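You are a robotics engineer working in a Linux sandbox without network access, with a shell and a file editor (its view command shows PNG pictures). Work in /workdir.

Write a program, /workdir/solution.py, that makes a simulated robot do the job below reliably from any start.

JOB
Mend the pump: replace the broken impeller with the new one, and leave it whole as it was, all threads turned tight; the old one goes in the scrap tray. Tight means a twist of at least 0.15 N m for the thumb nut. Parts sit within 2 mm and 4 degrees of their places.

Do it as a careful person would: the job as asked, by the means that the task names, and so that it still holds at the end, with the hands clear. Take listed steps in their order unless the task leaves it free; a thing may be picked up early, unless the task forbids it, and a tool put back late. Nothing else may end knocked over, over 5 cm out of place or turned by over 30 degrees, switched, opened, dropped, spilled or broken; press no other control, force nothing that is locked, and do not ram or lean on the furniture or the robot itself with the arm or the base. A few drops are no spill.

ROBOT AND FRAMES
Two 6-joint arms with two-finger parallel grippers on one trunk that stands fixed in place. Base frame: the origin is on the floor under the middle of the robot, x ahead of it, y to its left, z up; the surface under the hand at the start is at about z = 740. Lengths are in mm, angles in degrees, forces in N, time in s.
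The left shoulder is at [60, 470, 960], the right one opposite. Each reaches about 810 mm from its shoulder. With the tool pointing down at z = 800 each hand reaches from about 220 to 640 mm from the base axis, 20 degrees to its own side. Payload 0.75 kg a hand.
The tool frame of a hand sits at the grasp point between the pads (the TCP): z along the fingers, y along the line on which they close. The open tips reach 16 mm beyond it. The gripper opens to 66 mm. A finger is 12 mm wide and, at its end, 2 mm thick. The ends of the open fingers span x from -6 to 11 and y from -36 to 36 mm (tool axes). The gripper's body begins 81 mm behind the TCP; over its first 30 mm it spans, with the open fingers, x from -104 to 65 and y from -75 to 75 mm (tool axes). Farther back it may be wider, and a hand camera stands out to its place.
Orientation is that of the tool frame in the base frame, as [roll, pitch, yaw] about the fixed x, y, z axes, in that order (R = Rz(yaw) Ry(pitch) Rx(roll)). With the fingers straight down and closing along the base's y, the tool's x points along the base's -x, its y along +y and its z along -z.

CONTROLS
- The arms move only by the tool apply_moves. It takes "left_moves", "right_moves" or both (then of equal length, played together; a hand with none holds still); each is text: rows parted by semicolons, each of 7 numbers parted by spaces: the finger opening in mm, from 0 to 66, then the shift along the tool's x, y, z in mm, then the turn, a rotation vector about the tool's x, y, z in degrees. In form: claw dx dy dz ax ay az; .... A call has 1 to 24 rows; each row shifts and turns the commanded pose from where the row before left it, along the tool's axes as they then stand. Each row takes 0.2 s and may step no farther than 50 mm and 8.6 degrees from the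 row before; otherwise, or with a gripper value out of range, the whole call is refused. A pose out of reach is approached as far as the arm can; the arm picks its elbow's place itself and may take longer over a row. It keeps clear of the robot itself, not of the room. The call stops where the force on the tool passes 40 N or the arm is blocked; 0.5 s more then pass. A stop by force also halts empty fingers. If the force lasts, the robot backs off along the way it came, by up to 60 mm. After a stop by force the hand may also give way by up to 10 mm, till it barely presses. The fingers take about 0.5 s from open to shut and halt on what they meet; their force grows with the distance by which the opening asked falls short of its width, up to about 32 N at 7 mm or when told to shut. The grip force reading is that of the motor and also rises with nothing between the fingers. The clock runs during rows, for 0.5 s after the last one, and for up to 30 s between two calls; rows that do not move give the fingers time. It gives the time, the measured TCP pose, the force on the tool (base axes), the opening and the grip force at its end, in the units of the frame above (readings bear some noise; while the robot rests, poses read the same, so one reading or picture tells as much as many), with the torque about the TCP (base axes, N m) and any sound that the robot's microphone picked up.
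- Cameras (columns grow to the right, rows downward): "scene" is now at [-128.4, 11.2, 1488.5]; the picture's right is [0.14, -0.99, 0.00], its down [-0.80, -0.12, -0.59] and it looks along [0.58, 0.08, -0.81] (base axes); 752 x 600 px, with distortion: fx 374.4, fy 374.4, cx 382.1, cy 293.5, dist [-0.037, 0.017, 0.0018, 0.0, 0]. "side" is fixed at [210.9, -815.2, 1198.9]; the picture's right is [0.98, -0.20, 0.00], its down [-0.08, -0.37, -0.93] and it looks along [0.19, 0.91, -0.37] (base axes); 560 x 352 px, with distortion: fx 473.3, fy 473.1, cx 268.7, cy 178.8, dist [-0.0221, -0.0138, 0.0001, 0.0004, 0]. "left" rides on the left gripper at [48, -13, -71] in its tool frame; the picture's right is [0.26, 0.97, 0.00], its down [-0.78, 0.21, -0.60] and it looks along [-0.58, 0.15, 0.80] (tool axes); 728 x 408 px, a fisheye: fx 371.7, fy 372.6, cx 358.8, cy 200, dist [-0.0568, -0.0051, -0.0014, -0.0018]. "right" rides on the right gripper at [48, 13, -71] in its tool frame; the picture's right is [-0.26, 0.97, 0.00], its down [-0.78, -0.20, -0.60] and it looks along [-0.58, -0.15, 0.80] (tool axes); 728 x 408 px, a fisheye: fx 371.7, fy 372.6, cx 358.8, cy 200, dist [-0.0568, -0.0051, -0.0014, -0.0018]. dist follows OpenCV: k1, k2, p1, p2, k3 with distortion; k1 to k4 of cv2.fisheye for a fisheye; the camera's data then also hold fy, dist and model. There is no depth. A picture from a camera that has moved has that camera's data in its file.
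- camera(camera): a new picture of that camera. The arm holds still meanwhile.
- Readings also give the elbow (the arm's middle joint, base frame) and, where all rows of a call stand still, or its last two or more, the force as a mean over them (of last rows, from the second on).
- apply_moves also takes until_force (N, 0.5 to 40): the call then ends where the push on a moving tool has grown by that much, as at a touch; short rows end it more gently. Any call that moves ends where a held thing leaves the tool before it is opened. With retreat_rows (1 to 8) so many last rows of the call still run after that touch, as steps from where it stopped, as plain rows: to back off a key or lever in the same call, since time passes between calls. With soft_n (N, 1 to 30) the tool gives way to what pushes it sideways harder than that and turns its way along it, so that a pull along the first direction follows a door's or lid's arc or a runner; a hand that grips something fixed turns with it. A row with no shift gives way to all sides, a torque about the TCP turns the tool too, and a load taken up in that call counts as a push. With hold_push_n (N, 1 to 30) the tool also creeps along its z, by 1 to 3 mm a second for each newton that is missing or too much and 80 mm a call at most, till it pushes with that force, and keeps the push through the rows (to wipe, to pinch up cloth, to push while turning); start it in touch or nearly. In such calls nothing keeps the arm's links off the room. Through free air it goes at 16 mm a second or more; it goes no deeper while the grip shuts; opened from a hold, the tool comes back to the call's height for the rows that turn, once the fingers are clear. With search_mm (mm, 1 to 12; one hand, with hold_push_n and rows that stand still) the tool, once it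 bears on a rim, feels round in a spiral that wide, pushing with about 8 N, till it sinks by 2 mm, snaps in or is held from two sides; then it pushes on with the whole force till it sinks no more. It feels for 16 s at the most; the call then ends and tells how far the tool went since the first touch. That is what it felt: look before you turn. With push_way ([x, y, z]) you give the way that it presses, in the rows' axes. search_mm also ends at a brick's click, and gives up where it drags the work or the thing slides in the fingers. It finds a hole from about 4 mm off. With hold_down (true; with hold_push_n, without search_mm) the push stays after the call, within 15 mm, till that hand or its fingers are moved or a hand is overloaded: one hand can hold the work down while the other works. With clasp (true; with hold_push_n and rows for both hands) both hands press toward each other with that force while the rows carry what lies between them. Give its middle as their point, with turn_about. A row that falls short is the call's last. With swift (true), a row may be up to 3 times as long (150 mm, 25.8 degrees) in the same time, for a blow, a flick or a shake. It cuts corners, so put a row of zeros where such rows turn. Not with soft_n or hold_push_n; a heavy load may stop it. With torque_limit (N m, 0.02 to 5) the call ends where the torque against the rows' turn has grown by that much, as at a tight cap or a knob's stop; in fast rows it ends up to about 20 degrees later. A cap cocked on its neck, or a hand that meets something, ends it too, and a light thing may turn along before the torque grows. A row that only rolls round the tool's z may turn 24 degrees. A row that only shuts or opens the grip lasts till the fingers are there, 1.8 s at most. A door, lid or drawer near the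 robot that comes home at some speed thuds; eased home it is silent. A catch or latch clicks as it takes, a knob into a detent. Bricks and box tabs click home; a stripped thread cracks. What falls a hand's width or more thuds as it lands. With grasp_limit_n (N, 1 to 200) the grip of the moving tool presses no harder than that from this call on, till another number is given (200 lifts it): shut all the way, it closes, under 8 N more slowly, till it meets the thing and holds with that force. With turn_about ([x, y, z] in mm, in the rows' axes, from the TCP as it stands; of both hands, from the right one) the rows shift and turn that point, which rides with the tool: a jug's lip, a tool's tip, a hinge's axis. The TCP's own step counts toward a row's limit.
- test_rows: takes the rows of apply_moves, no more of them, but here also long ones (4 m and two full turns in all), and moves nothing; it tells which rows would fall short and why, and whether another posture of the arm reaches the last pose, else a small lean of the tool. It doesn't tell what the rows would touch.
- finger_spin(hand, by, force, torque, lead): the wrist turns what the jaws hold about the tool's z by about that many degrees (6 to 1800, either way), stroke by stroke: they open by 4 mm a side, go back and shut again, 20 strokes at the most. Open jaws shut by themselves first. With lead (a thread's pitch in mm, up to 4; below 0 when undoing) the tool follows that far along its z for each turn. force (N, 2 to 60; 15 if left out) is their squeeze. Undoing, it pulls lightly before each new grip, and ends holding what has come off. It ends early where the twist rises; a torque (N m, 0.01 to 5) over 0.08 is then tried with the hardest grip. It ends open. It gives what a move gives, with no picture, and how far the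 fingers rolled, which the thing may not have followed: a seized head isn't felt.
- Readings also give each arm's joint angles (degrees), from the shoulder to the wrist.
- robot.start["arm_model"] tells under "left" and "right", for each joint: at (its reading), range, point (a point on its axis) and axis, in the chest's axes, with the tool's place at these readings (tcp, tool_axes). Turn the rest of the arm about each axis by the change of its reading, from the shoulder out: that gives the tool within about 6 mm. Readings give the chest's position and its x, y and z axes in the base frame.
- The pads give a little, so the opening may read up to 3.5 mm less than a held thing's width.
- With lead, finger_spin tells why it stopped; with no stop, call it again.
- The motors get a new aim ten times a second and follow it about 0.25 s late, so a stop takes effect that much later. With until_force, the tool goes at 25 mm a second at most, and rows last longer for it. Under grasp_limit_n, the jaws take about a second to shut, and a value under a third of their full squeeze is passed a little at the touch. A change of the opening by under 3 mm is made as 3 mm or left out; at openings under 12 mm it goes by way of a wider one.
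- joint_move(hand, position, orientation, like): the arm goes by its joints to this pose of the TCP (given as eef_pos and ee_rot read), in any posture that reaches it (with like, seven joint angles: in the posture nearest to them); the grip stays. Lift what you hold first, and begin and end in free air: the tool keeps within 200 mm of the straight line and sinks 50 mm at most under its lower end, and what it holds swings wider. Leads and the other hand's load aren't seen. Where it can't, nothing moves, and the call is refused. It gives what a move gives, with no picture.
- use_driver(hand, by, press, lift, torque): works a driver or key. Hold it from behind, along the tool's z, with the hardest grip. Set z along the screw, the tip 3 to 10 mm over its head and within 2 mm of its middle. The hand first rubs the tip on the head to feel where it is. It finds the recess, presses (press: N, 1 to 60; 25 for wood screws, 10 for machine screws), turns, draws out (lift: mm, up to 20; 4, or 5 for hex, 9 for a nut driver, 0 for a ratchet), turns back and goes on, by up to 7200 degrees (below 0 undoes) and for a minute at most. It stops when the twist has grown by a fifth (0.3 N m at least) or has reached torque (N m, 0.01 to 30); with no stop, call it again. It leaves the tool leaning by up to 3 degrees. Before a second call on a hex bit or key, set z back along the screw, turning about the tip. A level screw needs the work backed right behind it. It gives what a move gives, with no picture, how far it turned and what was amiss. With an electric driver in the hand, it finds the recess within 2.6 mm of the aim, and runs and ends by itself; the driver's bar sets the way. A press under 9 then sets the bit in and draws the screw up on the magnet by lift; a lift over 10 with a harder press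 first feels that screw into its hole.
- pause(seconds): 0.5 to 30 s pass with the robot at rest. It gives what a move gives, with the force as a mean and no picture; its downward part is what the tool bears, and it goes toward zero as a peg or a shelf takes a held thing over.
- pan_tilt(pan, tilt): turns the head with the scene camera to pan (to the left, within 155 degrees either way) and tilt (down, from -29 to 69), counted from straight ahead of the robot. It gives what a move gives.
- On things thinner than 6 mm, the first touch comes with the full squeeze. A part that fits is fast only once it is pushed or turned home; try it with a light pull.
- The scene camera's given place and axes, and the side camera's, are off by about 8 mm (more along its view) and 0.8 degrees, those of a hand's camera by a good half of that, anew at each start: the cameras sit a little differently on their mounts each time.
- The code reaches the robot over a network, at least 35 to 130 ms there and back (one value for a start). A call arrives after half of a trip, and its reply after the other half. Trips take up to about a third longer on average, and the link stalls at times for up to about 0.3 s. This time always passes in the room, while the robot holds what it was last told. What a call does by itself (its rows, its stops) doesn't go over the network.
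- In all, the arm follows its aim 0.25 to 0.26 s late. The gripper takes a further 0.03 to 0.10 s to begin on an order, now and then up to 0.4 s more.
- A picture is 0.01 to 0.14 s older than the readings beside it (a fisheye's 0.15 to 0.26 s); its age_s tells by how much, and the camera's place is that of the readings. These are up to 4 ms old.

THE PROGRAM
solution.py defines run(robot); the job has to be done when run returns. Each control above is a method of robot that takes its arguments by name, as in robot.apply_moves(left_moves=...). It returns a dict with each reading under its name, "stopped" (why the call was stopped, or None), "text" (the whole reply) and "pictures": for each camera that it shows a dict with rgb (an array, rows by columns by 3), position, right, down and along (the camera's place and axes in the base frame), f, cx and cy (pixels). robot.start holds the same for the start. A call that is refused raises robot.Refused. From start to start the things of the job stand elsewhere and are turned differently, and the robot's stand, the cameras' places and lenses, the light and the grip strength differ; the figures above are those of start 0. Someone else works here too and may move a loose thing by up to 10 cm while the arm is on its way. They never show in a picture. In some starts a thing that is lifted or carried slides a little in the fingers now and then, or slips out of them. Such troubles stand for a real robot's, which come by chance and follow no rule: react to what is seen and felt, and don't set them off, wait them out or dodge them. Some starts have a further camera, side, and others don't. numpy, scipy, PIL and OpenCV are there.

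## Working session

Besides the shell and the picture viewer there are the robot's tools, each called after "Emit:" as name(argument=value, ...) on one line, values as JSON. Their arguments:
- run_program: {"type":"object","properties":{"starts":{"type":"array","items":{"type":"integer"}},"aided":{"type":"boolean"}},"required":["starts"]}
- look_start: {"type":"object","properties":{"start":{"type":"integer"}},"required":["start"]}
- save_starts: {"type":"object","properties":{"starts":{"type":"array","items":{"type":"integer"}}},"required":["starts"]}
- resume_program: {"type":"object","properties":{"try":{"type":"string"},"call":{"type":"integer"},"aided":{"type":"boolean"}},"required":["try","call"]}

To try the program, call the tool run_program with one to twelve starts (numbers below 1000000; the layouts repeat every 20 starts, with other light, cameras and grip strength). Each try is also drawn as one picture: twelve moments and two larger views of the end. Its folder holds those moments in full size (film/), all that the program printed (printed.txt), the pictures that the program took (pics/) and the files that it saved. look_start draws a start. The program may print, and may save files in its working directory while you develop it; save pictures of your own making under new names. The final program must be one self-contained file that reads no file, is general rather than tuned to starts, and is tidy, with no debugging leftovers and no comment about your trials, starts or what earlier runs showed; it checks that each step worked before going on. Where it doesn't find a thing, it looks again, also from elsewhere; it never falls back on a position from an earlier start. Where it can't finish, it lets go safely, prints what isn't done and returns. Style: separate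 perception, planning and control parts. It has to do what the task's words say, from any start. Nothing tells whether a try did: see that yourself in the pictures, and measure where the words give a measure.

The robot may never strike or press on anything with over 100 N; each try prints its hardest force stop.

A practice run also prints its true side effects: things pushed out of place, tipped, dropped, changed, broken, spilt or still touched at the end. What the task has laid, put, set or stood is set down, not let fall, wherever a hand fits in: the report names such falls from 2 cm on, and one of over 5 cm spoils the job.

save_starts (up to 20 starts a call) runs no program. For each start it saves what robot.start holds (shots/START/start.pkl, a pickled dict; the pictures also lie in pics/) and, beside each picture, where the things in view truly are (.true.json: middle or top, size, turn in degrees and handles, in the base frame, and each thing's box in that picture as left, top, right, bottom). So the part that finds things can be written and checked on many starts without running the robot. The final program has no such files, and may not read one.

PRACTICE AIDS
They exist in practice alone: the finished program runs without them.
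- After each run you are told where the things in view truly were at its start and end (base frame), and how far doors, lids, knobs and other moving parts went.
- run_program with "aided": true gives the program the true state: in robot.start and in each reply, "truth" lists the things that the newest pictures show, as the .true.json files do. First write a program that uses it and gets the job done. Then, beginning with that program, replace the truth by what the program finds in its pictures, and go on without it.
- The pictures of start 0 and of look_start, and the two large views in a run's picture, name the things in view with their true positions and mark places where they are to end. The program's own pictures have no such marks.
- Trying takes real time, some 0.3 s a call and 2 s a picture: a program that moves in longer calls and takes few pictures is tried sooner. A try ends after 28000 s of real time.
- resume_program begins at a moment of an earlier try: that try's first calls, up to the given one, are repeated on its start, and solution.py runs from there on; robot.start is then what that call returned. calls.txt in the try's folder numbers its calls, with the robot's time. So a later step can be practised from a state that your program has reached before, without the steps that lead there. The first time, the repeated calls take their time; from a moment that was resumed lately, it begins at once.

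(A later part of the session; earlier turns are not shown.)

```bash
cd /workdir; cat src/30_vision.py src/35_scene.py src/37_sight.py
```

```text
# ======================================================================================================
# Perception: pictures, and fitting shapes to their edges
# ======================================================================================================


class View:
    """One picture with its lens and the camera's pose."""

    def __init__(self, picture):
        self.rgb = picture["rgb"]
        self.size = np.array(self.rgb.shape[1::-1])
        self.image = cv2.GaussianBlur(self.rgb.astype(np.float32), (0, 0), 0.7)
        axes = np.column_stack([picture["right"], picture["down"], picture["along"]])
        self.camera = pose(Rotation.from_matrix(axes).as_matrix(), picture["position"])
        self.focal = np.array([picture["f"], picture.get("fy", picture["f"])], float)
        self.centre = np.array([picture["cx"], picture["cy"]], float)
        self.fisheye = picture.get("model") == "fisheye"
        self.dist = np.array(picture.get("dist", np.zeros(5)), float)
        self.blind = np.zeros(self.rgb.shape[:2], np.uint8)
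        if self.fisheye:
            rows, columns = np.indices(self.blind.shape)
            self.blind[np.hypot(columns - self.centre[0], rows - self.centre[1]) > 0.94 * self.focal[0]] = 1

    def project(self, points):
        """Pixels of points that are given in the camera's frame."""
        k = self.dist
        if self.fisheye:
            radius = np.hypot(points[..., 0], points[..., 1]) + 1e-9
            angle = np.minimum(np.arctan2(radius, points[..., 2]), 1.5)
            a = angle * angle
            bent = angle * (1 + a * (k[0] + a * (k[1] + a * (k[2] + a * k[3]))))
            return points[..., :2] * (bent / radius)[..., None] * self.focal + self.centre
        depth = np.maximum(points[..., 2], 1e-3)
        x, y = points[..., 0] / depth, points[..., 1] / depth
        a = x * x + y * y
        gain = 1 + a * (k[0] + a * (k[1] + a * k[4]))
        bent = np.stack([x * gain + 2 * k[2] * x * y + k[3] * (a + 2 * x * x),
                         y * gain + k[2] * (a + 2 * y * y) + 2 * k[3] * x * y], -1)
        return bent * self.focal + self.centre

    def pixels(self, points):
        return self.project(carry(inv(self.camera), points))

    def on_level(self, pixels, z):
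        """Where the rays of these pixels meet the level z."""
        lens = np.array([[self.focal[0], 0, self.centre[0]], [0, self.focal[1], self.centre[1]], [0, 0, 1]])
        straighten = cv2.fisheye.undistortPoints if self.fisheye else cv2.undistortPoints
        flat = straighten(np.array(pixels, float).reshape(-1, 1, 2), lens, self.dist).reshape(-1, 2)
        rays = np.c_[flat, np.ones(len(flat))] @ self.camera[:3, :3].T
        return self.camera[:3, 3] + rays * ((z - self.camera[2, 3]) / rays[:, 2:])

    def sample(self, field, pixels):
        cells = np.clip(np.rint(pixels), 0, self.size - 1).astype(int)
        return field[cells[..., 1], cells[..., 0]]

    def shows(self, pixels):
        inside = ((pixels > 3) & (pixels < self.size - 4)).all(axis=-1)
        return inside & (self.sample(self.blind, pixels) == 0)

    def cover_up(self, hulls, margin=3):
        """Leaves out the part of the picture behind these convex bodies, given in the camera's frame."""
        covered = np.zeros_like(self.blind)
        for corners in hulls:
            cv2.fillConvexPoly(covered, cv2.convexHull(np.rint(self.project(web(corners, 5))).astype(np.int32)), 1)
        self.blind |= cv2.dilate(covered, np.ones((2 * margin + 1, 2 * margin + 1)))

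    def outline(self, shape, frame):
        """The shape's edge points in sight, their pixels and their normals in the picture."""
        local = inv(self.camera) @ frame
        points, tangents = shape.edges(inv(local)[:3, 3])
        pixels = self.project(carry(local, points))
        along = self.project(carry(local, points + 0.1 * tangents)) - pixels
        along /= norm(along, axis=1)[:, None] + 1e-12
        return points, pixels, np.c_[along[:, 1], -along[:, 0]]

    def nearest_edges(self, pixels, normals, reach):
        """How far along each normal the likeliest edge lies, and whether there is one."""
        offsets = np.arange(-reach - 1, reach + 1.01, 0.5)
        across = pixels[:, None] + offsets[None, :, None] * normals[:, None]
        along = np.c_[-normals[:, 1], normals[:, 0]][:, None]
        profile = 0.0
        for slide in (-1.5, 0.0, 1.5):
            at = (across + slide * along).astype(np.float32)
            profile += cv2.remap(self.image, at[..., 0], at[..., 1], cv2.INTER_LINEAR,
                                 borderMode=cv2.BORDER_REPLICATE) / 3
        slope = norm(profile[:, 2:] - profile[:, :-2], axis=2)
        offsets = offsets[1:-1]
        peak = np.zeros(slope.shape, bool)
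        peak[:, 1:-1] = (slope[:, 1:-1] >= slope[:, :-2]) & (slope[:, 1:-1] > slope[:, 2:])
        merit = np.sqrt(slope) * peak * np.exp(-0.5 * (offsets / (0.7 * reach)) ** 2)
        best, each = np.clip(merit.argmax(1), 1, len(offsets) - 2), np.arange(len(pixels))
        before, top, after = slope[each, best - 1], slope[each, best], slope[each, best + 1]
        distance = offsets[best] + 0.25 * np.clip((before - after) / (before - 2 * top + after - 1e-6), -1, 1)
        return distance, (merit.max(1) > 0) & (top > 4.0)

    def slopes(self):
        """The strength and direction of the edge at each pixel."""
        dx, dy = cv2.Sobel(self.image, -1, 1, 0) / 8, cv2.Sobel(self.image, -1, 0, 1) / 8
        channel = (dx ** 2 + dy ** 2).argmax(2)[..., None]
        dx, dy = np.take_along_axis(dx, channel, 2)[..., 0], np.take_along_axis(dy, channel, 2)[..., 0]
        return np.hypot(dx, dy), np.arctan2(dy, dx)

    def edge_fields(self, blurs):
        """For each blur, how much of an edge there is near each pixel in each of eight directions."""
        strength, direction = self.slopes()
        strength = strength / (strength + 5) * (self.blind == 0)
        maps = [(strength * np.cos(direction - k * np.pi / 8) ** 12).astype(np.float32) for k in range(8)]
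        for blur in blurs:
            fields = np.stack([cv2.GaussianBlur(cv2.dilate(m, np.ones((blur, blur))), (0, 0), blur / 2) for m in maps])
            fields[:, self.blind > 0] = fields[:, [0, -1], :] = fields[:, :, [0, -1]] = 1.3 * fields.mean()
            yield fields

    def agreement(self, fields, points, normals):
        """How well each set of points (in the camera's frame) lies on edges with these normals."""
        bins = np.rint(np.arctan2(normals[:, 1], normals[:, 0]) / np.pi * 8).astype(int) % 8
        cells = np.clip(np.rint(self.project(points)), 0, self.size - 1).astype(int)
        return fields[bins, cells[..., 1], cells[..., 0]].mean(-1)


class Fit:
    """Where a shape was found, which share of its edge points agree, and how many of them were in sight."""

    def __init__(self, frame, share=0.0, count=0, spread=None):
        self.frame, self.share, self.count = frame, share, count
        self.spread = np.eye(6) * 1e6 if spread is None else spread

    def good(self, share=0.5, count=40):
        return self.share >= share and self.count >= count


def refine(view, shape, frame, doubt, expected=None, reaches=(6, 4, 3, 2, 2)):
    """Draws the shape onto the edges near it. Doubt is the covariance of a step from the expected pose."""
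    expected = frame if expected is None else expected
    stiffness = inv(doubt)
    fit = Fit(frame)
    for reach in reaches:
        points, pixels, normals = view.outline(shape, frame)
        seen = view.shows(pixels)
        if seen.sum() < 12:
            return Fit(frame)
        points, pixels, normals = points[seen], pixels[seen], normals[seen]
        distance, found = view.nearest_edges(pixels, normals, reach)
        local = inv(view.camera) @ frame
        slopes = np.stack([((view.project(carry(local @ step(0.01 * axis), points)) - pixels) * normals).sum(1)
                           for axis in np.eye(6)], 1) / 0.01
        strayed = step_of(inv(expected) @ frame)
        change = np.zeros(6)
        for _ in range(5):
            weights = 0.5 * found / (1 + ((distance - slopes @ change) / (reach / 3)) ** 2) ** 2
            system = (slopes.T * weights) @ slopes + stiffness
            change = np.linalg.solve(system, (slopes.T * weights) @ distance - stiffness @ strayed)
        frame = frame @ step(change)
        fit = Fit(frame, np.mean(found & (np.abs(distance - slopes @ change) < 0.9)), len(points), inv(system))
    return fit


def search(view, shape, frame, doubt, samples=1000):
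    """The pose, within the doubt, at which the shape lies best on the picture's edges."""
    points, _, normals = view.outline(shape, frame)
    if len(points) < 12:
        return frame
    stride = max(1, len(points) // 250)
    points, normals = points[::stride], normals[::stride]
    local, random = inv(view.camera) @ frame, np.random.default_rng(0)
    middle, spread = np.zeros(6), doubt
    for fields in view.edge_fields((11, 9, 7, 5, 3, 3)):
        steps = random.multivariate_normal(middle, spread, samples)
        steps[0] = middle
        moved = points @ turn(steps[:, 3:]).transpose(0, 2, 1) + steps[:, None, :3]
        best = steps[np.argsort(-view.agreement(fields, carry(local, moved), normals))[:samples // 40]]
        middle, spread = best.mean(0), 1.5 * np.cov(best.T) + 1e-4 * doubt
    return frame @ step(best[0])


def hunt(view, shape, around, radius, yaws=(0,), keep=6):
    """Fits of the shape on the level of a pose, within the radius of it and turned by one of the yaws; best first."""
    pitch = 2.0 * norm(around[:3, 3] - view.camera[:3, 3]) / view.focal[0]
    pitch, fields = max(pitch, radius / 45), next(view.edge_fields((3 + 2 * int(radius / 45 / pitch),)))
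    fields -= 0.7 * fields.mean(0)
    line = np.arange(-radius, radius + pitch / 2, pitch)
    grid = np.stack(np.meshgrid(line, line, [0.0]), -1).reshape(-1, 3)
    grid = grid[norm(grid, axis=1) <= radius]
    tiles, trials = np.rint(grid / (20 * pitch)), []
    for tile in np.unique(tiles, axis=0):
        offsets = grid[(tiles == tile).all(1)]
        middle = offsets.mean(0)
        for yaw in yaws:
            frame = shift(*middle) @ pose(about_z(yaw) @ around[:3, :3], around[:3, 3])
            points, _, normals = view.outline(shape, frame)
            stride = len(points) // 130 + 1
            moved = carry(frame, points[::stride]) + (offsets - middle)[:, None]
            scores = view.agreement(fields, carry(inv(view.camera), moved), normals[::stride])
            trials.append((scores.max(), shift(*offsets[scores.argmax()] - middle) @ frame))
    trials.sort(key=lambda trial: -trial[0])
    fits = [refine(view, shape, frame, doubt_of(2 * pitch, pitch, 0.7, 4), reaches=(4, 3, 2, 2))
            for _, frame in trials[:keep]]
    return sorted(fits, key=lambda fit: -fit.share)


def doubt_of(sideways, height, tilt, yaw):
    return np.diag(np.square([sideways, sideways, height, tilt, tilt, yaw], dtype=float))


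def passed_on(doubt, source, frame):
    """What the doubt about a step of the source means for a thing at the frame that rides on it."""
    local = inv(source) @ frame
    slopes = np.stack([step_of(inv(local) @ step(0.01 * axis) @ local) for axis in np.eye(6)], 1) / 0.01
    return slopes @ doubt @ slopes.T


def locate(view, shape, frame, doubt, enough=0.55):
    """Fits the shape where it is expected, and searches round about if that does not convince."""
    fit = refine(view, shape, frame, doubt)
    if fit.share < enough:
        other = refine(view, shape, search(view, shape, frame, doubt), doubt, frame)
        if other.share > fit.share:
            fit = other
    return fit


def find_fingers(view, tool, gap):
    """The tool's pose in the picture, from the outlines of the dark fingers."""
    shape = finger_shape(gap)
    points, pixels, normals = view.outline(shape, tool)
    local = inv(view.camera) @ tool
    middles = view.project(carry(local, np.outer(np.sign(points[:, 1]), (0, gap / 2 + 3, 0)) + (4, 0, 0)))
    outward = normals * np.sign(((pixels - middles) * normals).sum(1))[:, None]
    light = cv2.GaussianBlur(np.log(view.image.mean(2) + 10), (0, 0), 1.5)
    across, along = np.arange(-12, 12.1, 0.75), np.arange(-16, 16.1, 2.0)
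    shifts = np.stack(np.meshgrid(across, across, along), -1).reshape(-1, 3)
    tried = view.project(carry(local, points)[None] + shifts[:, None])
    contrast = view.sample(light, tried + 2 * outward) - view.sample(light, tried - 2 * outward)
    best = shifts[np.clip(contrast, -0.5, 0.7).mean(1).argmax()]
    return refine(view, shape, view.camera @ shift(*best) @ local, doubt_of(10, 10, 0.3, 0.3), tool)


# ======================================================================================================
# Perception: the table as the head's camera shows it
# ======================================================================================================

GRID = np.stack(np.meshgrid(np.arange(180.0, 801, 3), np.arange(-600.0, 601, 3), [TABLE], indexing="ij"), -1)[:, :, 0]


def newest(found, known):
    return known if found is None else found


class Scene:
    """Finds things on the table, to within a centimetre or two. The slip corrects the camera's given place."""

    def __init__(self, picture, slip):
        self.view = View(picture)
        self.view.camera = shift(*slip) @ self.view.camera
        self.ground = self.view.pixels(GRID)
        middle = self.view.sample(self.view.image, self.ground[40:120, 100:300]).reshape(-1, 3)
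        greyest = middle[np.argsort(np.ptp(middle, axis=1) / (middle.mean(1) + 1))[:len(middle) // 2]]
        cast = np.median(greyest / (greyest.mean(1)[:, None] + 1), axis=0)
        hue, saturation, value = cv2.split(cv2.cvtColor((self.view.image / cast).astype(np.float32), cv2.COLOR_RGB2HSV))
        self.red = (np.abs(wrap(hue)) < 14) & (saturation > 0.33) & (value > 45)
        self.brown = (np.abs(hue - 30) < 14) & (saturation > 0.25) & (value > 45)

    def patches(self, colour, level, least, most):
        """The middles of the patches of a colour that lie over the table, by their area in square mm."""
        count, labels = cv2.connectedComponents(cv2.morphologyEx(colour.astype(np.uint8), cv2.MORPH_OPEN, np.ones((3, 3))))
        points = GRID + (0, 0, level)
        pixels = self.view.pixels(points)
        labels = self.view.sample(labels, pixels) * self.view.shows(pixels)
        areas = 9 * np.bincount(labels.ravel(), minlength=count)
        return [points[labels == k].mean(0) * (1, 1, 0) + TABLE * UP
                for k in np.argsort(-areas) if k and least < areas[k] < most]

    def best(self, shape, middles, radius, yaws, share):
        fits = [hunt(self.view, shape, shift(*middle), radius, yaws)[0] for middle in middles]
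        fits = [fit for fit in fits if fit.good(share, 20)]
        return standing(max(fits, key=lambda fit: fit.share).frame, middles[0][2]) if fits else None

    def tray(self):
        return self.best(TRAY, self.patches(self.red, 18, 5000, 35000)[:2], 45, range(-180, 0, 5), 0.45)

    def board(self):
        return self.best(BOARD, self.patches(self.brown, 6, 15000, 90000)[:3], 70, range(-180, 0, 3), 0.45)

    def nuts(self, level):
        return self.patches(self.red, level + 28, 150, 2200)

    def closed_pump(self, shape):
        middles = [sum(three) / 3 - sum(STUDS) / 3 for three in combinations(self.nuts(NUT_SEAT), 3)
                   if all(abs(norm(a - b) - 90) < 17 for a, b in combinations(three, 2))]
        return self.best(shape, middles[:5], 20, range(0, 360, 5), 0.4)

    def candidates(self, part, around):
        """Likely places of a part that was last known at a pose, best first."""
        if part.shape is NUT:
            return sorted((shift(*middle) for middle in self.nuts(0)), key=lambda frame: apart(frame, around))
        yaws = np.arange(0, part.period, 10 if part.period > 90 else 30) if part.period else (0,)
        return [fit.frame for fit in hunt(self.view, part.shape, around, 175, yaws)]

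    def room(self):
        """For each point of the grid, how far it is to the nearest edge in the picture."""
        strength = self.view.slopes()[0] / (self.view.image.mean(2) + 20)
        busy = self.view.sample(cv2.dilate(strength, np.ones((2, 2))), self.ground) > 0.055
        _, labels, sizes, _ = cv2.connectedComponentsWithStats(np.uint8(busy | ~self.view.shows(self.ground)))
        free = (labels == 0) | (sizes[labels, cv2.CC_STAT_AREA] < 25)
        return 3 * cv2.distanceTransform(np.uint8(free), cv2.DIST_L2, 5)


# ======================================================================================================
# Perception: the parts as a hand's camera shows them
# ======================================================================================================


def see_pump(view, shape, expected):
    """Fits the pump near its expected place, and failing that, farther round about."""
    near = passed_on(doubt_of(2, 2, 1, 1), view.camera, expected) + doubt_of(1.5, 1, 0.1, 1.5)
    fit = locate(view, shape, expected, near)
    for radius in (35, 120):
        if fit.share < 0.45:
            guess = hunt(view, shape, expected, radius, range(-radius // 3, radius // 3 + 1, 6))[0].frame
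            wide = passed_on(doubt_of(5, 5, 2.5, 2.5), view.camera, guess) + doubt_of(4, 2, 0.1, 3)
            fit = max(fit, locate(view, shape, guess, wide, 0.65), key=lambda fit: fit.share * fit.good(0))
    return fit


def see_standing(view, part, expected, radius):
    """Fits a part that stands upright within the radius of its expected place."""
    doubt = part.doubt(3, 1.5, 0.7, 4)
    fit = refine(view, part.shape, expected, doubt)
    if fit.share < 0.65 or radius > 10:
        for guess in hunt(view, part.shape, expected, radius, part.yaws, 4)[:2]:
            fit = max(fit, locate(view, part.shape, guess.frame, doubt, 0.65), key=lambda fit: fit.share * fit.good(0))
    return fit


def see_held(view, part, tool):
    """Fits a part between the fingers, where it may have slid or swung along the pads."""
    expected = tool @ part.held
    for play in (1, 3):
        slides = np.diag(np.square([1.5 * play, 0.7, 1.5 * play, 1.2, 3 * play, 0.01]))
        doubt = passed_on(slides, tool @ shift(*PINCH), expected) + part.doubt(0.1, 0.1, 0.1, 2 * play)
        fit = locate(view, part.shape, expected, doubt, 0.7)
        if fit.good():
            break
    return fit


class Calibration:
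    """A Kalman filter over the joint offsets of both arms and the pump's place, fed by sightings of the pump."""

    def __init__(self, arms):
        self.arms = arms
        self.doubt = np.diag(np.square([1, 1, 1, 2.5, 2.5, 2.5] * 2 + [12, 12, 5]))

    def forget_pump(self):
        self.doubt[12:, 12:] += np.diag(np.square([40, 40, 15]))

    def learn(self, arm, view, fit, pump):
        """Corrects the arms, the view and the fit, and gives the pump's new place."""
        first = 6 * self.arms.index(arm)
        slots = np.r_[first:first + 6, 12:15]
        local, joints, middle = inv(view.camera) @ fit.frame, arm.joints, shift(0, 0, 100)

        def mismatch(state):
            seen = forward(joints + state[:6], arm.shoulder) @ arm.mount @ local
            return step_of(inv(upright(state[6], state[7], TABLE, state[8]) @ middle) @ seen @ middle)

        self.doubt += np.diag(np.square([0.03] * 12 + [0.5, 0.5, 0.3]))
        prior = np.r_[self.arms[0].offsets, self.arms[1].offsets, pump[:2, 3], bearing(pump[:, 0])]
        state = prior.copy()
        for attempt in range(4):
            error = mismatch(state[slots])
            slopes = np.zeros((6, 15))
            slopes[:, slots] = np.stack([mismatch(state[slots] + 0.01 * axis) - error for axis in np.eye(9)], 1) / 0.01
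            weights = inv(slopes @ self.doubt @ slopes.T + doubt_of(1.0, 1.0, 0.35, 0.3) + fit.spread)
            if attempt == 0 and error @ weights @ error > 30:
                self.forget_pump()
                continue
            gain = self.doubt @ slopes.T @ weights
            state = prior - gain @ (error + slopes @ (prior - state))
        self.doubt -= gain @ slopes @ self.doubt
        self.arms[0].offsets, self.arms[1].offsets = state[:6], state[6:12]
        view.camera = arm.tool @ arm.mount
        fit.frame = view.camera @ local
        return upright(state[12], state[13], TABLE, state[14])
```

```bash
cd /workdir; cat src/40_plan.py src/50_arm.py
```

```text
# ======================================================================================================
# Planning: what lies where, how to hold a part, and where to lay it aside
# ======================================================================================================

PINCH = np.array([1.0, 0.0, 10.0])
EASY_STRETCH, FULL_STRETCH = 580.0, 590.0
STROKE_OPENING = 33.0
RELAY_COST = 14.0


class Part:
    """A loose part: how it is gripped, where it belongs on the pump, and where it is.

    Pinch is the height of the grip over its foot. At the height of the mouth the foot meets its stud or shaft, and
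    at that of the rest it comes to lie by itself. It looks the same after a turn by the period (0: by any angle).
    """

    def __init__(self, name, shape, seat, *, pinch, width, opening, squeeze, radius, mouth, rest, period):
        self.name, self.shape, self.seat = name, shape, seat
        self.pinch, self.width, self.opening, self.squeeze = pinch, width, opening, squeeze
        self.radius, self.mouth, self.rest, self.period = radius, mouth, rest, period
        self.height = max(solid[4] for solid in shape.solids)
        self.hover = raised(seat, mouth + 4 - seat[2, 3])
        self.mounted = True
        self.frame = None
        self.arm = self.held = None
        self.undone = 0.0

    def fills(self, gap):
        return abs(gap - self.width) < 3.5

    @property
    def lying(self):
        return not self.mounted and self.arm is None and self.frame is not None

    @property
    def yaws(self):
        return np.arange(0, self.period, 12) if self.period else (0,)

    def doubt(self, sideways, height, tilt, yaw):
        return doubt_of(sideways, height, tilt, yaw if self.period else 0.01)


class Bench:
    """What is known of the things on the table."""

    def __init__(self):
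        self.nuts = [Part("thumb nut", NUT, shift(*stud + NUT_SEAT * UP), pinch=31.5, width=23.0, opening=36,
                          squeeze=24, radius=12, mouth=88, rest=78, period=0) for stud in STUDS]
        self.cover = Part("cover", COVER, shift(0, 0, FLANGE), pinch=47, width=33.5, opening=54, squeeze=200,
                          radius=66, mouth=88, rest=FLANGE, period=360)
        impeller = partial(Part, seat=shift(0, 0, IMPELLER_SEAT), pinch=20.5, width=12.5, opening=30, squeeze=200,
                           radius=24, mouth=84, rest=72.5)
        self.old = impeller("broken impeller", OLD_IMPELLER, period=0)
        self.new = impeller("new impeller", NEW_IMPELLER, period=90)
        self.new.mounted = False
        self.parts = self.nuts + [self.cover, self.old, self.new]
        self.pump = self.board = self.tray = self.room = None

    def load_of(self, arm):
        return next((part for part in self.parts if part.arm is arm), None)

    def pump_shape(self, unsure=None, without=False):
        """The pump as it now looks. An unsure nut only hides things; on request the part is left out."""
        shape = BASE if self.cover.mounted else MOTOR
        for part in self.nuts + [self.cover] if self.cover.mounted else (self.old, self.new):
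            if part.mounted and not (without and part is unsure):
                shape = shape.plus(part.shape, part.seat, edges=part is not unsure or part not in self.nuts)
            elif part in self.nuts and not part.mounted:
                shape = shape.plus(STUD, part.seat)
        return shape

    def taken(self, frame, but):
        """Whether another part is known to be at this place."""
        return any(part is not but and (part.mounted or part.lying) and apart(frame, self.place_of(part)) < 20
                   for part in self.parts)

    def obstacles(self, but):
        shape = Shape().plus(MOTOR, self.pump, edges=False)
        for part in self.parts:
            if part is not but and (part.mounted or part.lying):
                shape = shape.plus(part.shape, self.place_of(part), edges=False)
        return shape

    def place_of(self, part):
        return self.pump @ part.seat if part.mounted else part.frame

    def top(self):
        return TABLE + (FLANGE + self.cover.height if self.cover.mounted else IMPELLER_SEAT + self.old.height)

    def level(self, point):
        """The height of the surface at this point."""
        if outside(self.board, point, 105, 150) < 0:
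            return TABLE + BOARD_FLOOR
        return TABLE + (TRAY_FLOOR if outside(self.tray, point, 75, 60) < 0 else 0.0)

    def crowding(self, part, points, taken):
        """By how much the part, stood at each point, would lack room to its neighbours and to edges."""
        on_board = carry(inv(self.board), points)
        gaps = [np.abs(outside(self.board, points, 102, 147)) - 10, outside(self.tray, points, 75, 60) - 12,
                outside(self.pump, points, 75, 65) - 6, 100 + on_board[:, 0], 600 - on_board[:, 0],
                160 + on_board[:, 1], 175 - on_board[:, 1]]
        gaps += [norm((on_board - peg)[:, :2], axis=1) - 13 for peg in BOARD_PEGS]
        for other, frame in [(other, other.frame) for other in self.parts if other.lying and other is not part] + taken:
            elbow_room = 12 if self.cover in (part, other) else 34
            gaps.append(norm(points[:, :2] - frame[:2, 3], axis=1) - other.radius - elbow_room)
        return np.maximum(0, part.radius - np.min(gaps, axis=0))


def outside(frame, points, half_x, half_y):
    """How far the points lie outside an oblong; inside it, the value is negative."""
    return (np.abs(carry(inv(frame), points)[..., :2]) - (half_x, half_y)).max(-1)


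def grasp(point, heading, lean):
    return pose(tool_axes(heading, lean), point) @ shift(*-PINCH)


def stretch(arm, tool):
    return norm(carry(tool, (0, 0, -HAND)) - arm.shoulder)


def lean_for(arm, point, heading):
    """The least lean of the hand that brings the point within easy reach."""
    leans = np.radians(np.arange(46))[:, None]
    wrists = point + (HAND + PINCH[2]) * (np.cos(leans) * UP - np.sin(leans) * polar(1, heading))
    reached = norm(wrists - arm.shoulder, axis=1) <= EASY_STRETCH
    return float(reached.argmax()) if reached.any() else 90.0


def within_reach(arm, tool):
    """The pose, leaned farther if the arm would be overstretched."""
    across = polar(1, bearing(tool[:3, 3] - arm.shoulder) - 90)
    for lean in range(40):
        leaned = pose(turn(lean * across) @ tool[:3, :3], tool[:3, 3])
        if stretch(arm, leaned) <= FULL_STRETCH:
            break
    return leaned


def lean_of(part):
    """By how much the hand leans while the part in it is upright."""
    return 180 - tilt_of(part.held)


def hand_for(part, frame, heading=None):
    """The hand's pose that brings the held part to the frame; with a heading, the part is turned to suit it."""
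    if heading is not None:
        frame = frame @ pose(about_z(heading - heading_of(frame @ inv(part.held))))
    return frame @ inv(part.held)


def viewpoint(arm, point, depth, swing=0.0):
    """A pose from which the hand's camera has the point in clear view, about this far beyond the fingers."""
    heading = bearing(point - arm.shoulder) + swing
    for lean in range(0, 40, 2):
        tool = pose(tool_axes(heading, lean), point) @ shift(0.36 * (depth - 60), 0, -depth)
        if stretch(arm, tool) <= EASY_STRETCH - 10:
            break
    return tool


def hand_points(gap):
    """Points on the outside of the fingers, the gripper's body and its camera."""
    body = [(x, y, -81) for x in np.linspace(-104, 65, 9) for y in np.linspace(-75, 75, 8)]
    camera = [(x, y, -54) for x in (45, 68) for y in np.linspace(-38, 38, 6)]
    return np.vstack([web(hull, 7) for hull in finger_hulls(gap)] + [body, camera])


class Hold:
    """A way for an arm to hold a part: the hand's heading and lean, and how awkward that is."""

    def __init__(self, arm, heading, lean, cost):
        self.arm, self.heading, self.lean, self.cost = arm, heading, lean, cost

    def tool(self, part, frame):
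        return grasp(carry(frame, part.pinch * UP), self.heading, self.lean)


def plan_hold(bench, arm, part, frame, least_lean=0.0, headings=None, rise=0.0):
    """The easiest hold of the part at the frame that also allows lifting it by the rise."""
    point = carry(frame, part.pinch * UP)
    azimuth = bearing(point - arm.shoulder)
    obstacles, hand = bench.obstacles(part), hand_points(part.opening)
    holds = []
    for heading in azimuth + np.arange(-90, 91, 10) if headings is None else headings:
        lean = max(least_lean, lean_for(arm, point + rise * UP, heading))
        tool = grasp(point, heading, lean)
        joints, clearance = backward(tool, arm.shoulder), obstacles.clearance(carry(tool, hand))
        cost = lean + 0.02 * abs(wrap(heading - azimuth)) + max(0, abs(joints[5]) - 130) + max(0, 20 - joints[4])
        holds.append(Hold(arm, heading, lean, cost + 0.5 * max(0, 12 - clearance) + 4 * max(0, 3 - clearance)))
    return min(holds, key=lambda hold: hold.cost)


def plan_transfer(bench, arm, part, source, goal):
    """The hold in which to take the part, so that the same grip can bring it to the goal."""
    yaw = bearing(source[:, 0])
    if part is bench.cover and goal[2, 3] > TABLE + FLANGE:
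        holds = []
        for offset in range(0, 360, 15):
            there = plan_hold(bench, arm, part, goal, headings=[bearing(goal[:, 0]) + offset])
            holds.append(plan_hold(bench, arm, part, source, there.lean, [yaw + offset]))
            holds[-1].cost += there.cost - there.lean
        return min(holds, key=lambda hold: hold.cost)
    there = plan_hold(bench, arm, part, goal)
    between_vanes = yaw + np.arange(45, 360, 90)[:, None] + (-15, 0, 15)
    hold = plan_hold(bench, arm, part, source, there.lean, between_vanes.ravel() if part is bench.new else None, 20)
    hold.cost += plan_hold(bench, arm, part, goal, hold.lean).cost - hold.lean
    return hold


def plan_spot(bench, part, arms, lean, taken=()):
    """The best free place to stand the part within reach of these arms at this lean, and how poor a place it is."""
    points = GRID[::2, ::2].reshape(-1, 3)
    from_pump = norm(points - bench.pump[:3, 3], axis=1)
    costs = 3 * bench.crowding(part, points, list(taken)) + 0.005 * from_pump
    costs += 0.5 * np.maximum(0, (150 if part in bench.nuts else 115) - from_pump)
    costs += 14 * np.maximum(0, 1 - bench.room[::2, ::2].ravel() / (part.radius + 12)) ** 2
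    farthest = EASY_STRETCH - 6 + HAND * np.sin(np.radians(lean))
    for arm in arms:
        radius = norm(points[:, :2] - arm.shoulder[:2], axis=1)
        costs += np.maximum(0, radius - farthest) + 0.2 * np.maximum(0, 280 + 9 * lean - radius)
    point = points[costs.argmin()]
    return shift(point[0], point[1], bench.level(point)), costs.min()


def can_bring(part, goal):
    heading = None if part.period == 360 else bearing(goal[:3, 3] - part.arm.shoulder)
    return stretch(part.arm, hand_for(part, goal, heading)) < FULL_STRETCH


def plan_route(bench, arms, part, goal):
    """How to take the part for the goal, and the spot on which to hand it over if that is easier than going direct."""
    def easiest(start, end):
        return min((plan_transfer(bench, arm, part, start, end) for arm in arms), key=lambda hold: hold.cost)

    direct = easiest(bench.place_of(part), goal)
    routes = [(direct.cost, direct, None)]
    for lean in (0, 6, 12, 18, 24) if direct.cost > RELAY_COST else ():
        spot, poorness = plan_spot(bench, part, arms, lean)
        first, second = easiest(bench.place_of(part), spot), easiest(spot, goal)
        if first.arm is not second.arm:
            routes.append((max(first.cost, second.cost) + poorness + 3, first, spot))
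    return min(routes, key=lambda route: route[0])[1:]


def plan_removal(bench, arms, part):
    """The hold in which to take a nut or the cover off, and where to stand it. Nuts leave room for the cover."""
    taken = [] if part is bench.cover else [(bench.cover, plan_removal(bench, arms, bench.cover)[1])]
    options = []
    for arm in arms:
        for least_lean in (0, 5, 10, 15):
            hold = plan_hold(bench, arm, part, bench.pump @ part.hover, least_lean)
            spot, poorness = plan_spot(bench, part, [arm], hold.lean, taken)
            options.append((hold.cost + poorness, hold, spot))
    return min(options, key=lambda option: option[0])[1:]


def plan_scrap_spot(bench, arms):
    """The middle of the tray, or a nearer place on its floor if that is a long reach."""
    points = [carry(bench.tray, (x, y, TRAY_FLOOR)) for x in (0, -30, 30) for y in (0, -15, 15)]
    return shift(*min(points, key=lambda point: max(560, min(norm((point - arm.shoulder)[:2]) for arm in arms))))


def in_tray(bench, frame):
    return outside(bench.tray, frame[:3, 3], 75, 60) < -10


def plan_sweep(bench, nut, arm, tool):
    """The angles of the last joint between which the fingers clear the pump and still sit well on the nut."""
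    obstacles, hand = bench.obstacles(nut), hand_points(STROKE_OPENING)
    middle = arm.joints_for(tool)[5]
    ends = []
    for way in (-5, 5):
        roll = 0
        while abs(middle + roll + way) < 163:
            rolled = tool @ pose(about_z(roll + way))
            if abs(roll) >= 20 and (obstacles.clearance(carry(rolled, hand)) < 1.5 or abs(rolled[2, 1]) > 0.22):
                break
            roll += way
        ends.append(middle + roll)
    return ends


# ======================================================================================================
# Control: the arms
# ======================================================================================================


class Trouble(Exception):
    """A step did not work."""


class PumpGone(Trouble):
    """The pump has to be found anew."""


class Arm:
    """One arm. Its poses are true ones: the joint offsets learnt from the pictures are allowed for."""

    SIDE_RUN = np.array([3.0, 0, 0, 3.0, 0, 3.0])
    FRICTION = np.array([0.15, 0.65, 0.5, 0.2, 0.2, 0.3])
    DOWNWARD = np.array([-1.0, 1, 1, -1, -1, -1])
    TRIM = np.array([-0.05, -0.55, 0.0, -0.2, -0.2, -0.3])

    def __init__(self, robot, side):
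        self.robot, self.side = robot, side
        start = robot.start
        self.shoulder = np.array(start["chest position"]) + start["arm_model"][side]["point"][1]
        self.home = pose(tool_axes(0), (330, 400 if side == "left" else -400, 1020))
        self.offsets = np.array([0.0, -1.0, 1.5, 0.0, -1.5, 0.0])
        self.trim = self.TRIM.copy()
        self.take_readings(start)
        self.aim, self.wanted = self.read.copy(), self.joints
        self.claw = 66.0
        self.given_mount = inv(self.read) @ View(start["pictures"][side]).camera
        self.mount = self.given_mount

    def take_readings(self, reply):
        axes = Rotation.from_euler("xyz", reply[self.side + "_ee_rot"], degrees=True).as_matrix()
        self.read = pose(axes, reply[self.side + "_eef_pos"])
        self.gap = reply[self.side + "_finger_gap"]
        self.twist = axes[:, 2] @ reply[self.side + "_torque"]
        self.reply = reply

    @property
    def joints(self):
        return backward(self.read, self.shoulder)

    @property
    def tool(self):
        return forward(self.joints + self.offsets, self.shoulder)

    def joints_for(self, tool):
        return backward(tool, self.shoulder) - self.offsets

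    def halted(self, expected=False):
        """Whether the last call ended early, which leaves the command where the arm is."""
        early = bool(self.reply["stopped"]) or "out of reach" in self.reply["text"]
        if early:
            self.aim, self.wanted = self.read.copy(), self.joints
        if self.reply["stopped"] and not expected:
            raise Trouble(f"the {self.side} arm stopped: {self.reply['stopped']}")
        return early

    def play(self, rows, may_stop=False, **options):
        """Plays the rows and tells whether all of them ran."""
        for first in range(0, len(rows), 24):
            batch = np.round(rows[first:first + 24], 3)
            text = "; ".join(" ".join("%.3f" % value for value in row) for row in batch)
            self.take_readings(self.robot.apply_moves(**{self.side + "_moves": text}, **options))
            self.claw = batch[-1][0]
            if self.halted(may_stop):
                return False
            for row in batch:
                self.aim = self.aim @ step(row[1:])
        return True

    def steer(self, commands, **options):
        """Leads the commanded pose through these joint angles."""
        rows, at = [], self.aim
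        for command in commands:
            whole = step_of(inv(at) @ forward(command, self.shoulder))
            count = int(max(1, np.ceil(norm(whole[:3]) / 49), np.ceil(norm(whole[3:]) / 8.5)))
            stations = [at @ step(whole * k / count) for k in range(count + 1)]
            rows += [(self.claw, *step_of(inv(a) @ b)) for a, b in zip(stations, stations[1:])]
            at = stations[-1]
        return self.play(rows, **options)

    def jump(self, command):
        """Commands these joint angles outright, which also clears the drift that rows leave."""
        self.aim = forward(command, self.shoulder)
        self.take_readings(self.robot.joint_move(
            hand=self.side, position=self.aim[:3, 3].tolist(), like=list(self.reply[self.side + "_joint angles"]),
            orientation=Rotation.from_matrix(self.aim[:3, :3]).as_euler("xyz", degrees=True).tolist()))
        self.wanted = self.joints
        self.halted()

    def led(self, joints, way):
        """What to command so that joints that turn this way (-1 to 1) come to rest at these angles."""
        return joints + self.trim + (way - self.DOWNWARD) * self.FRICTION

    def move(self, *tools, pace=40.0, **options):
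        """Goes straight from pose to pose, leading each joint by its friction."""
        commands = []
        for tool in tools:
            at = forward(self.wanted + self.offsets, self.shoulder)
            whole = step_of(inv(at) @ tool)
            count = int(max(1, np.ceil(norm(whole[:3]) / pace), np.ceil(norm(whole[3:]) / 8)))
            for k in range(1, count + 1):
                before, self.wanted = self.wanted, self.joints_for(at @ step(whole * k / count))
                swing = (self.wanted - before) * count
                commands.append(self.led(self.wanted, np.clip(swing / (0.25, 0.25, 0.25, 2, 0.25, 1), -1, 1)))
        return self.steer(commands, **options)

    def sink(self, tool):
        """Goes on down to a pose below."""
        self.jump(self.joints_for(tool) + self.trim)

    def settle(self, tool, point=PINCH, within=1.0, height=22.0):
        """Comes down onto the pose till the given point of the hand rests on its goal.

        The joints stick and slip, so that small corrections fail; each attempt takes a whole new run-up.
        """
        for attempt in range(10):
            aside = self.joints_for(within_reach(self, raised(tool, height + 20))) + self.SIDE_RUN
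            self.move(raised(tool, height), forward(aside + self.offsets, self.shoulder), pace=15)
            self.sink(raised(tool, height))
            self.sink(tool)
            miss = norm((carry(self.tool, point) - carry(tool, point)) * (1, 1, 0.4))
            if miss < within * (1 + 0.08 * attempt):
                return
            self.trim += (self.joints_for(tool) - self.joints) * np.clip(miss / 2, 0.4, 1.0)
            self.trim = np.clip(self.trim, self.TRIM - 1.5, self.TRIM + 1.5)
        if miss > 2 + within:
            self.trim = self.TRIM.copy()
            raise Trouble(f"the {self.side} hand does not get to its place")

    def relax(self, share=1.0):
        """Takes the lead off the joints, so that they neither creep nor push."""
        self.wanted = self.joints
        self.steer([self.led(self.wanted, (1 - share) * self.DOWNWARD)])

    def grip(self, claw, **options):
        self.play([(claw, 0, 0, 0, 0, 0, 0)] * 2, **options)

    def roll(self, angle, claw, rate=23.9, lead=0.0, **options):
        """Sets the fingers, then rolls the hand, following a thread with this lead. Tells whether it got through."""
        count = max(1, int(np.ceil(abs(angle) / rate)))
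        rows = [(claw, 0, 0, 0, 0, 0, 0)] + [(claw, 0, 0, lead * angle / 360 / count, 0, 0, angle / count)] * count
        through = self.play(rows, **options)
        self.wanted = self.joints
        return through

    def roll_to(self, angle, claw):
        self.roll(angle - backward(self.aim, self.shoulder)[5], claw)

    def rest(self):
        self.take_readings(self.robot.pause(seconds=0.5))

    def picture(self):
        self.rest()
        return View(self.robot.camera(camera=self.side)["pictures"][self.side])

    def look(self):
        view = self.picture()
        self.read = view.camera @ inv(self.given_mount)
        view.camera = self.tool @ self.mount
        view.cover_up([carry(inv(self.mount), hull) for hull in finger_hulls(self.gap)])
        return view

    def learn_mount(self):
        """Learns how the camera sits on the hand, and tells whether that worked."""
        view = self.picture()
        self.given_mount = inv(self.read) @ view.camera
        fit = find_fingers(view, self.read, self.gap)
        if fit.good(0.7, 80):
            self.mount = inv(fit.frame) @ view.camera
        return fit.good(0.7, 80)
```

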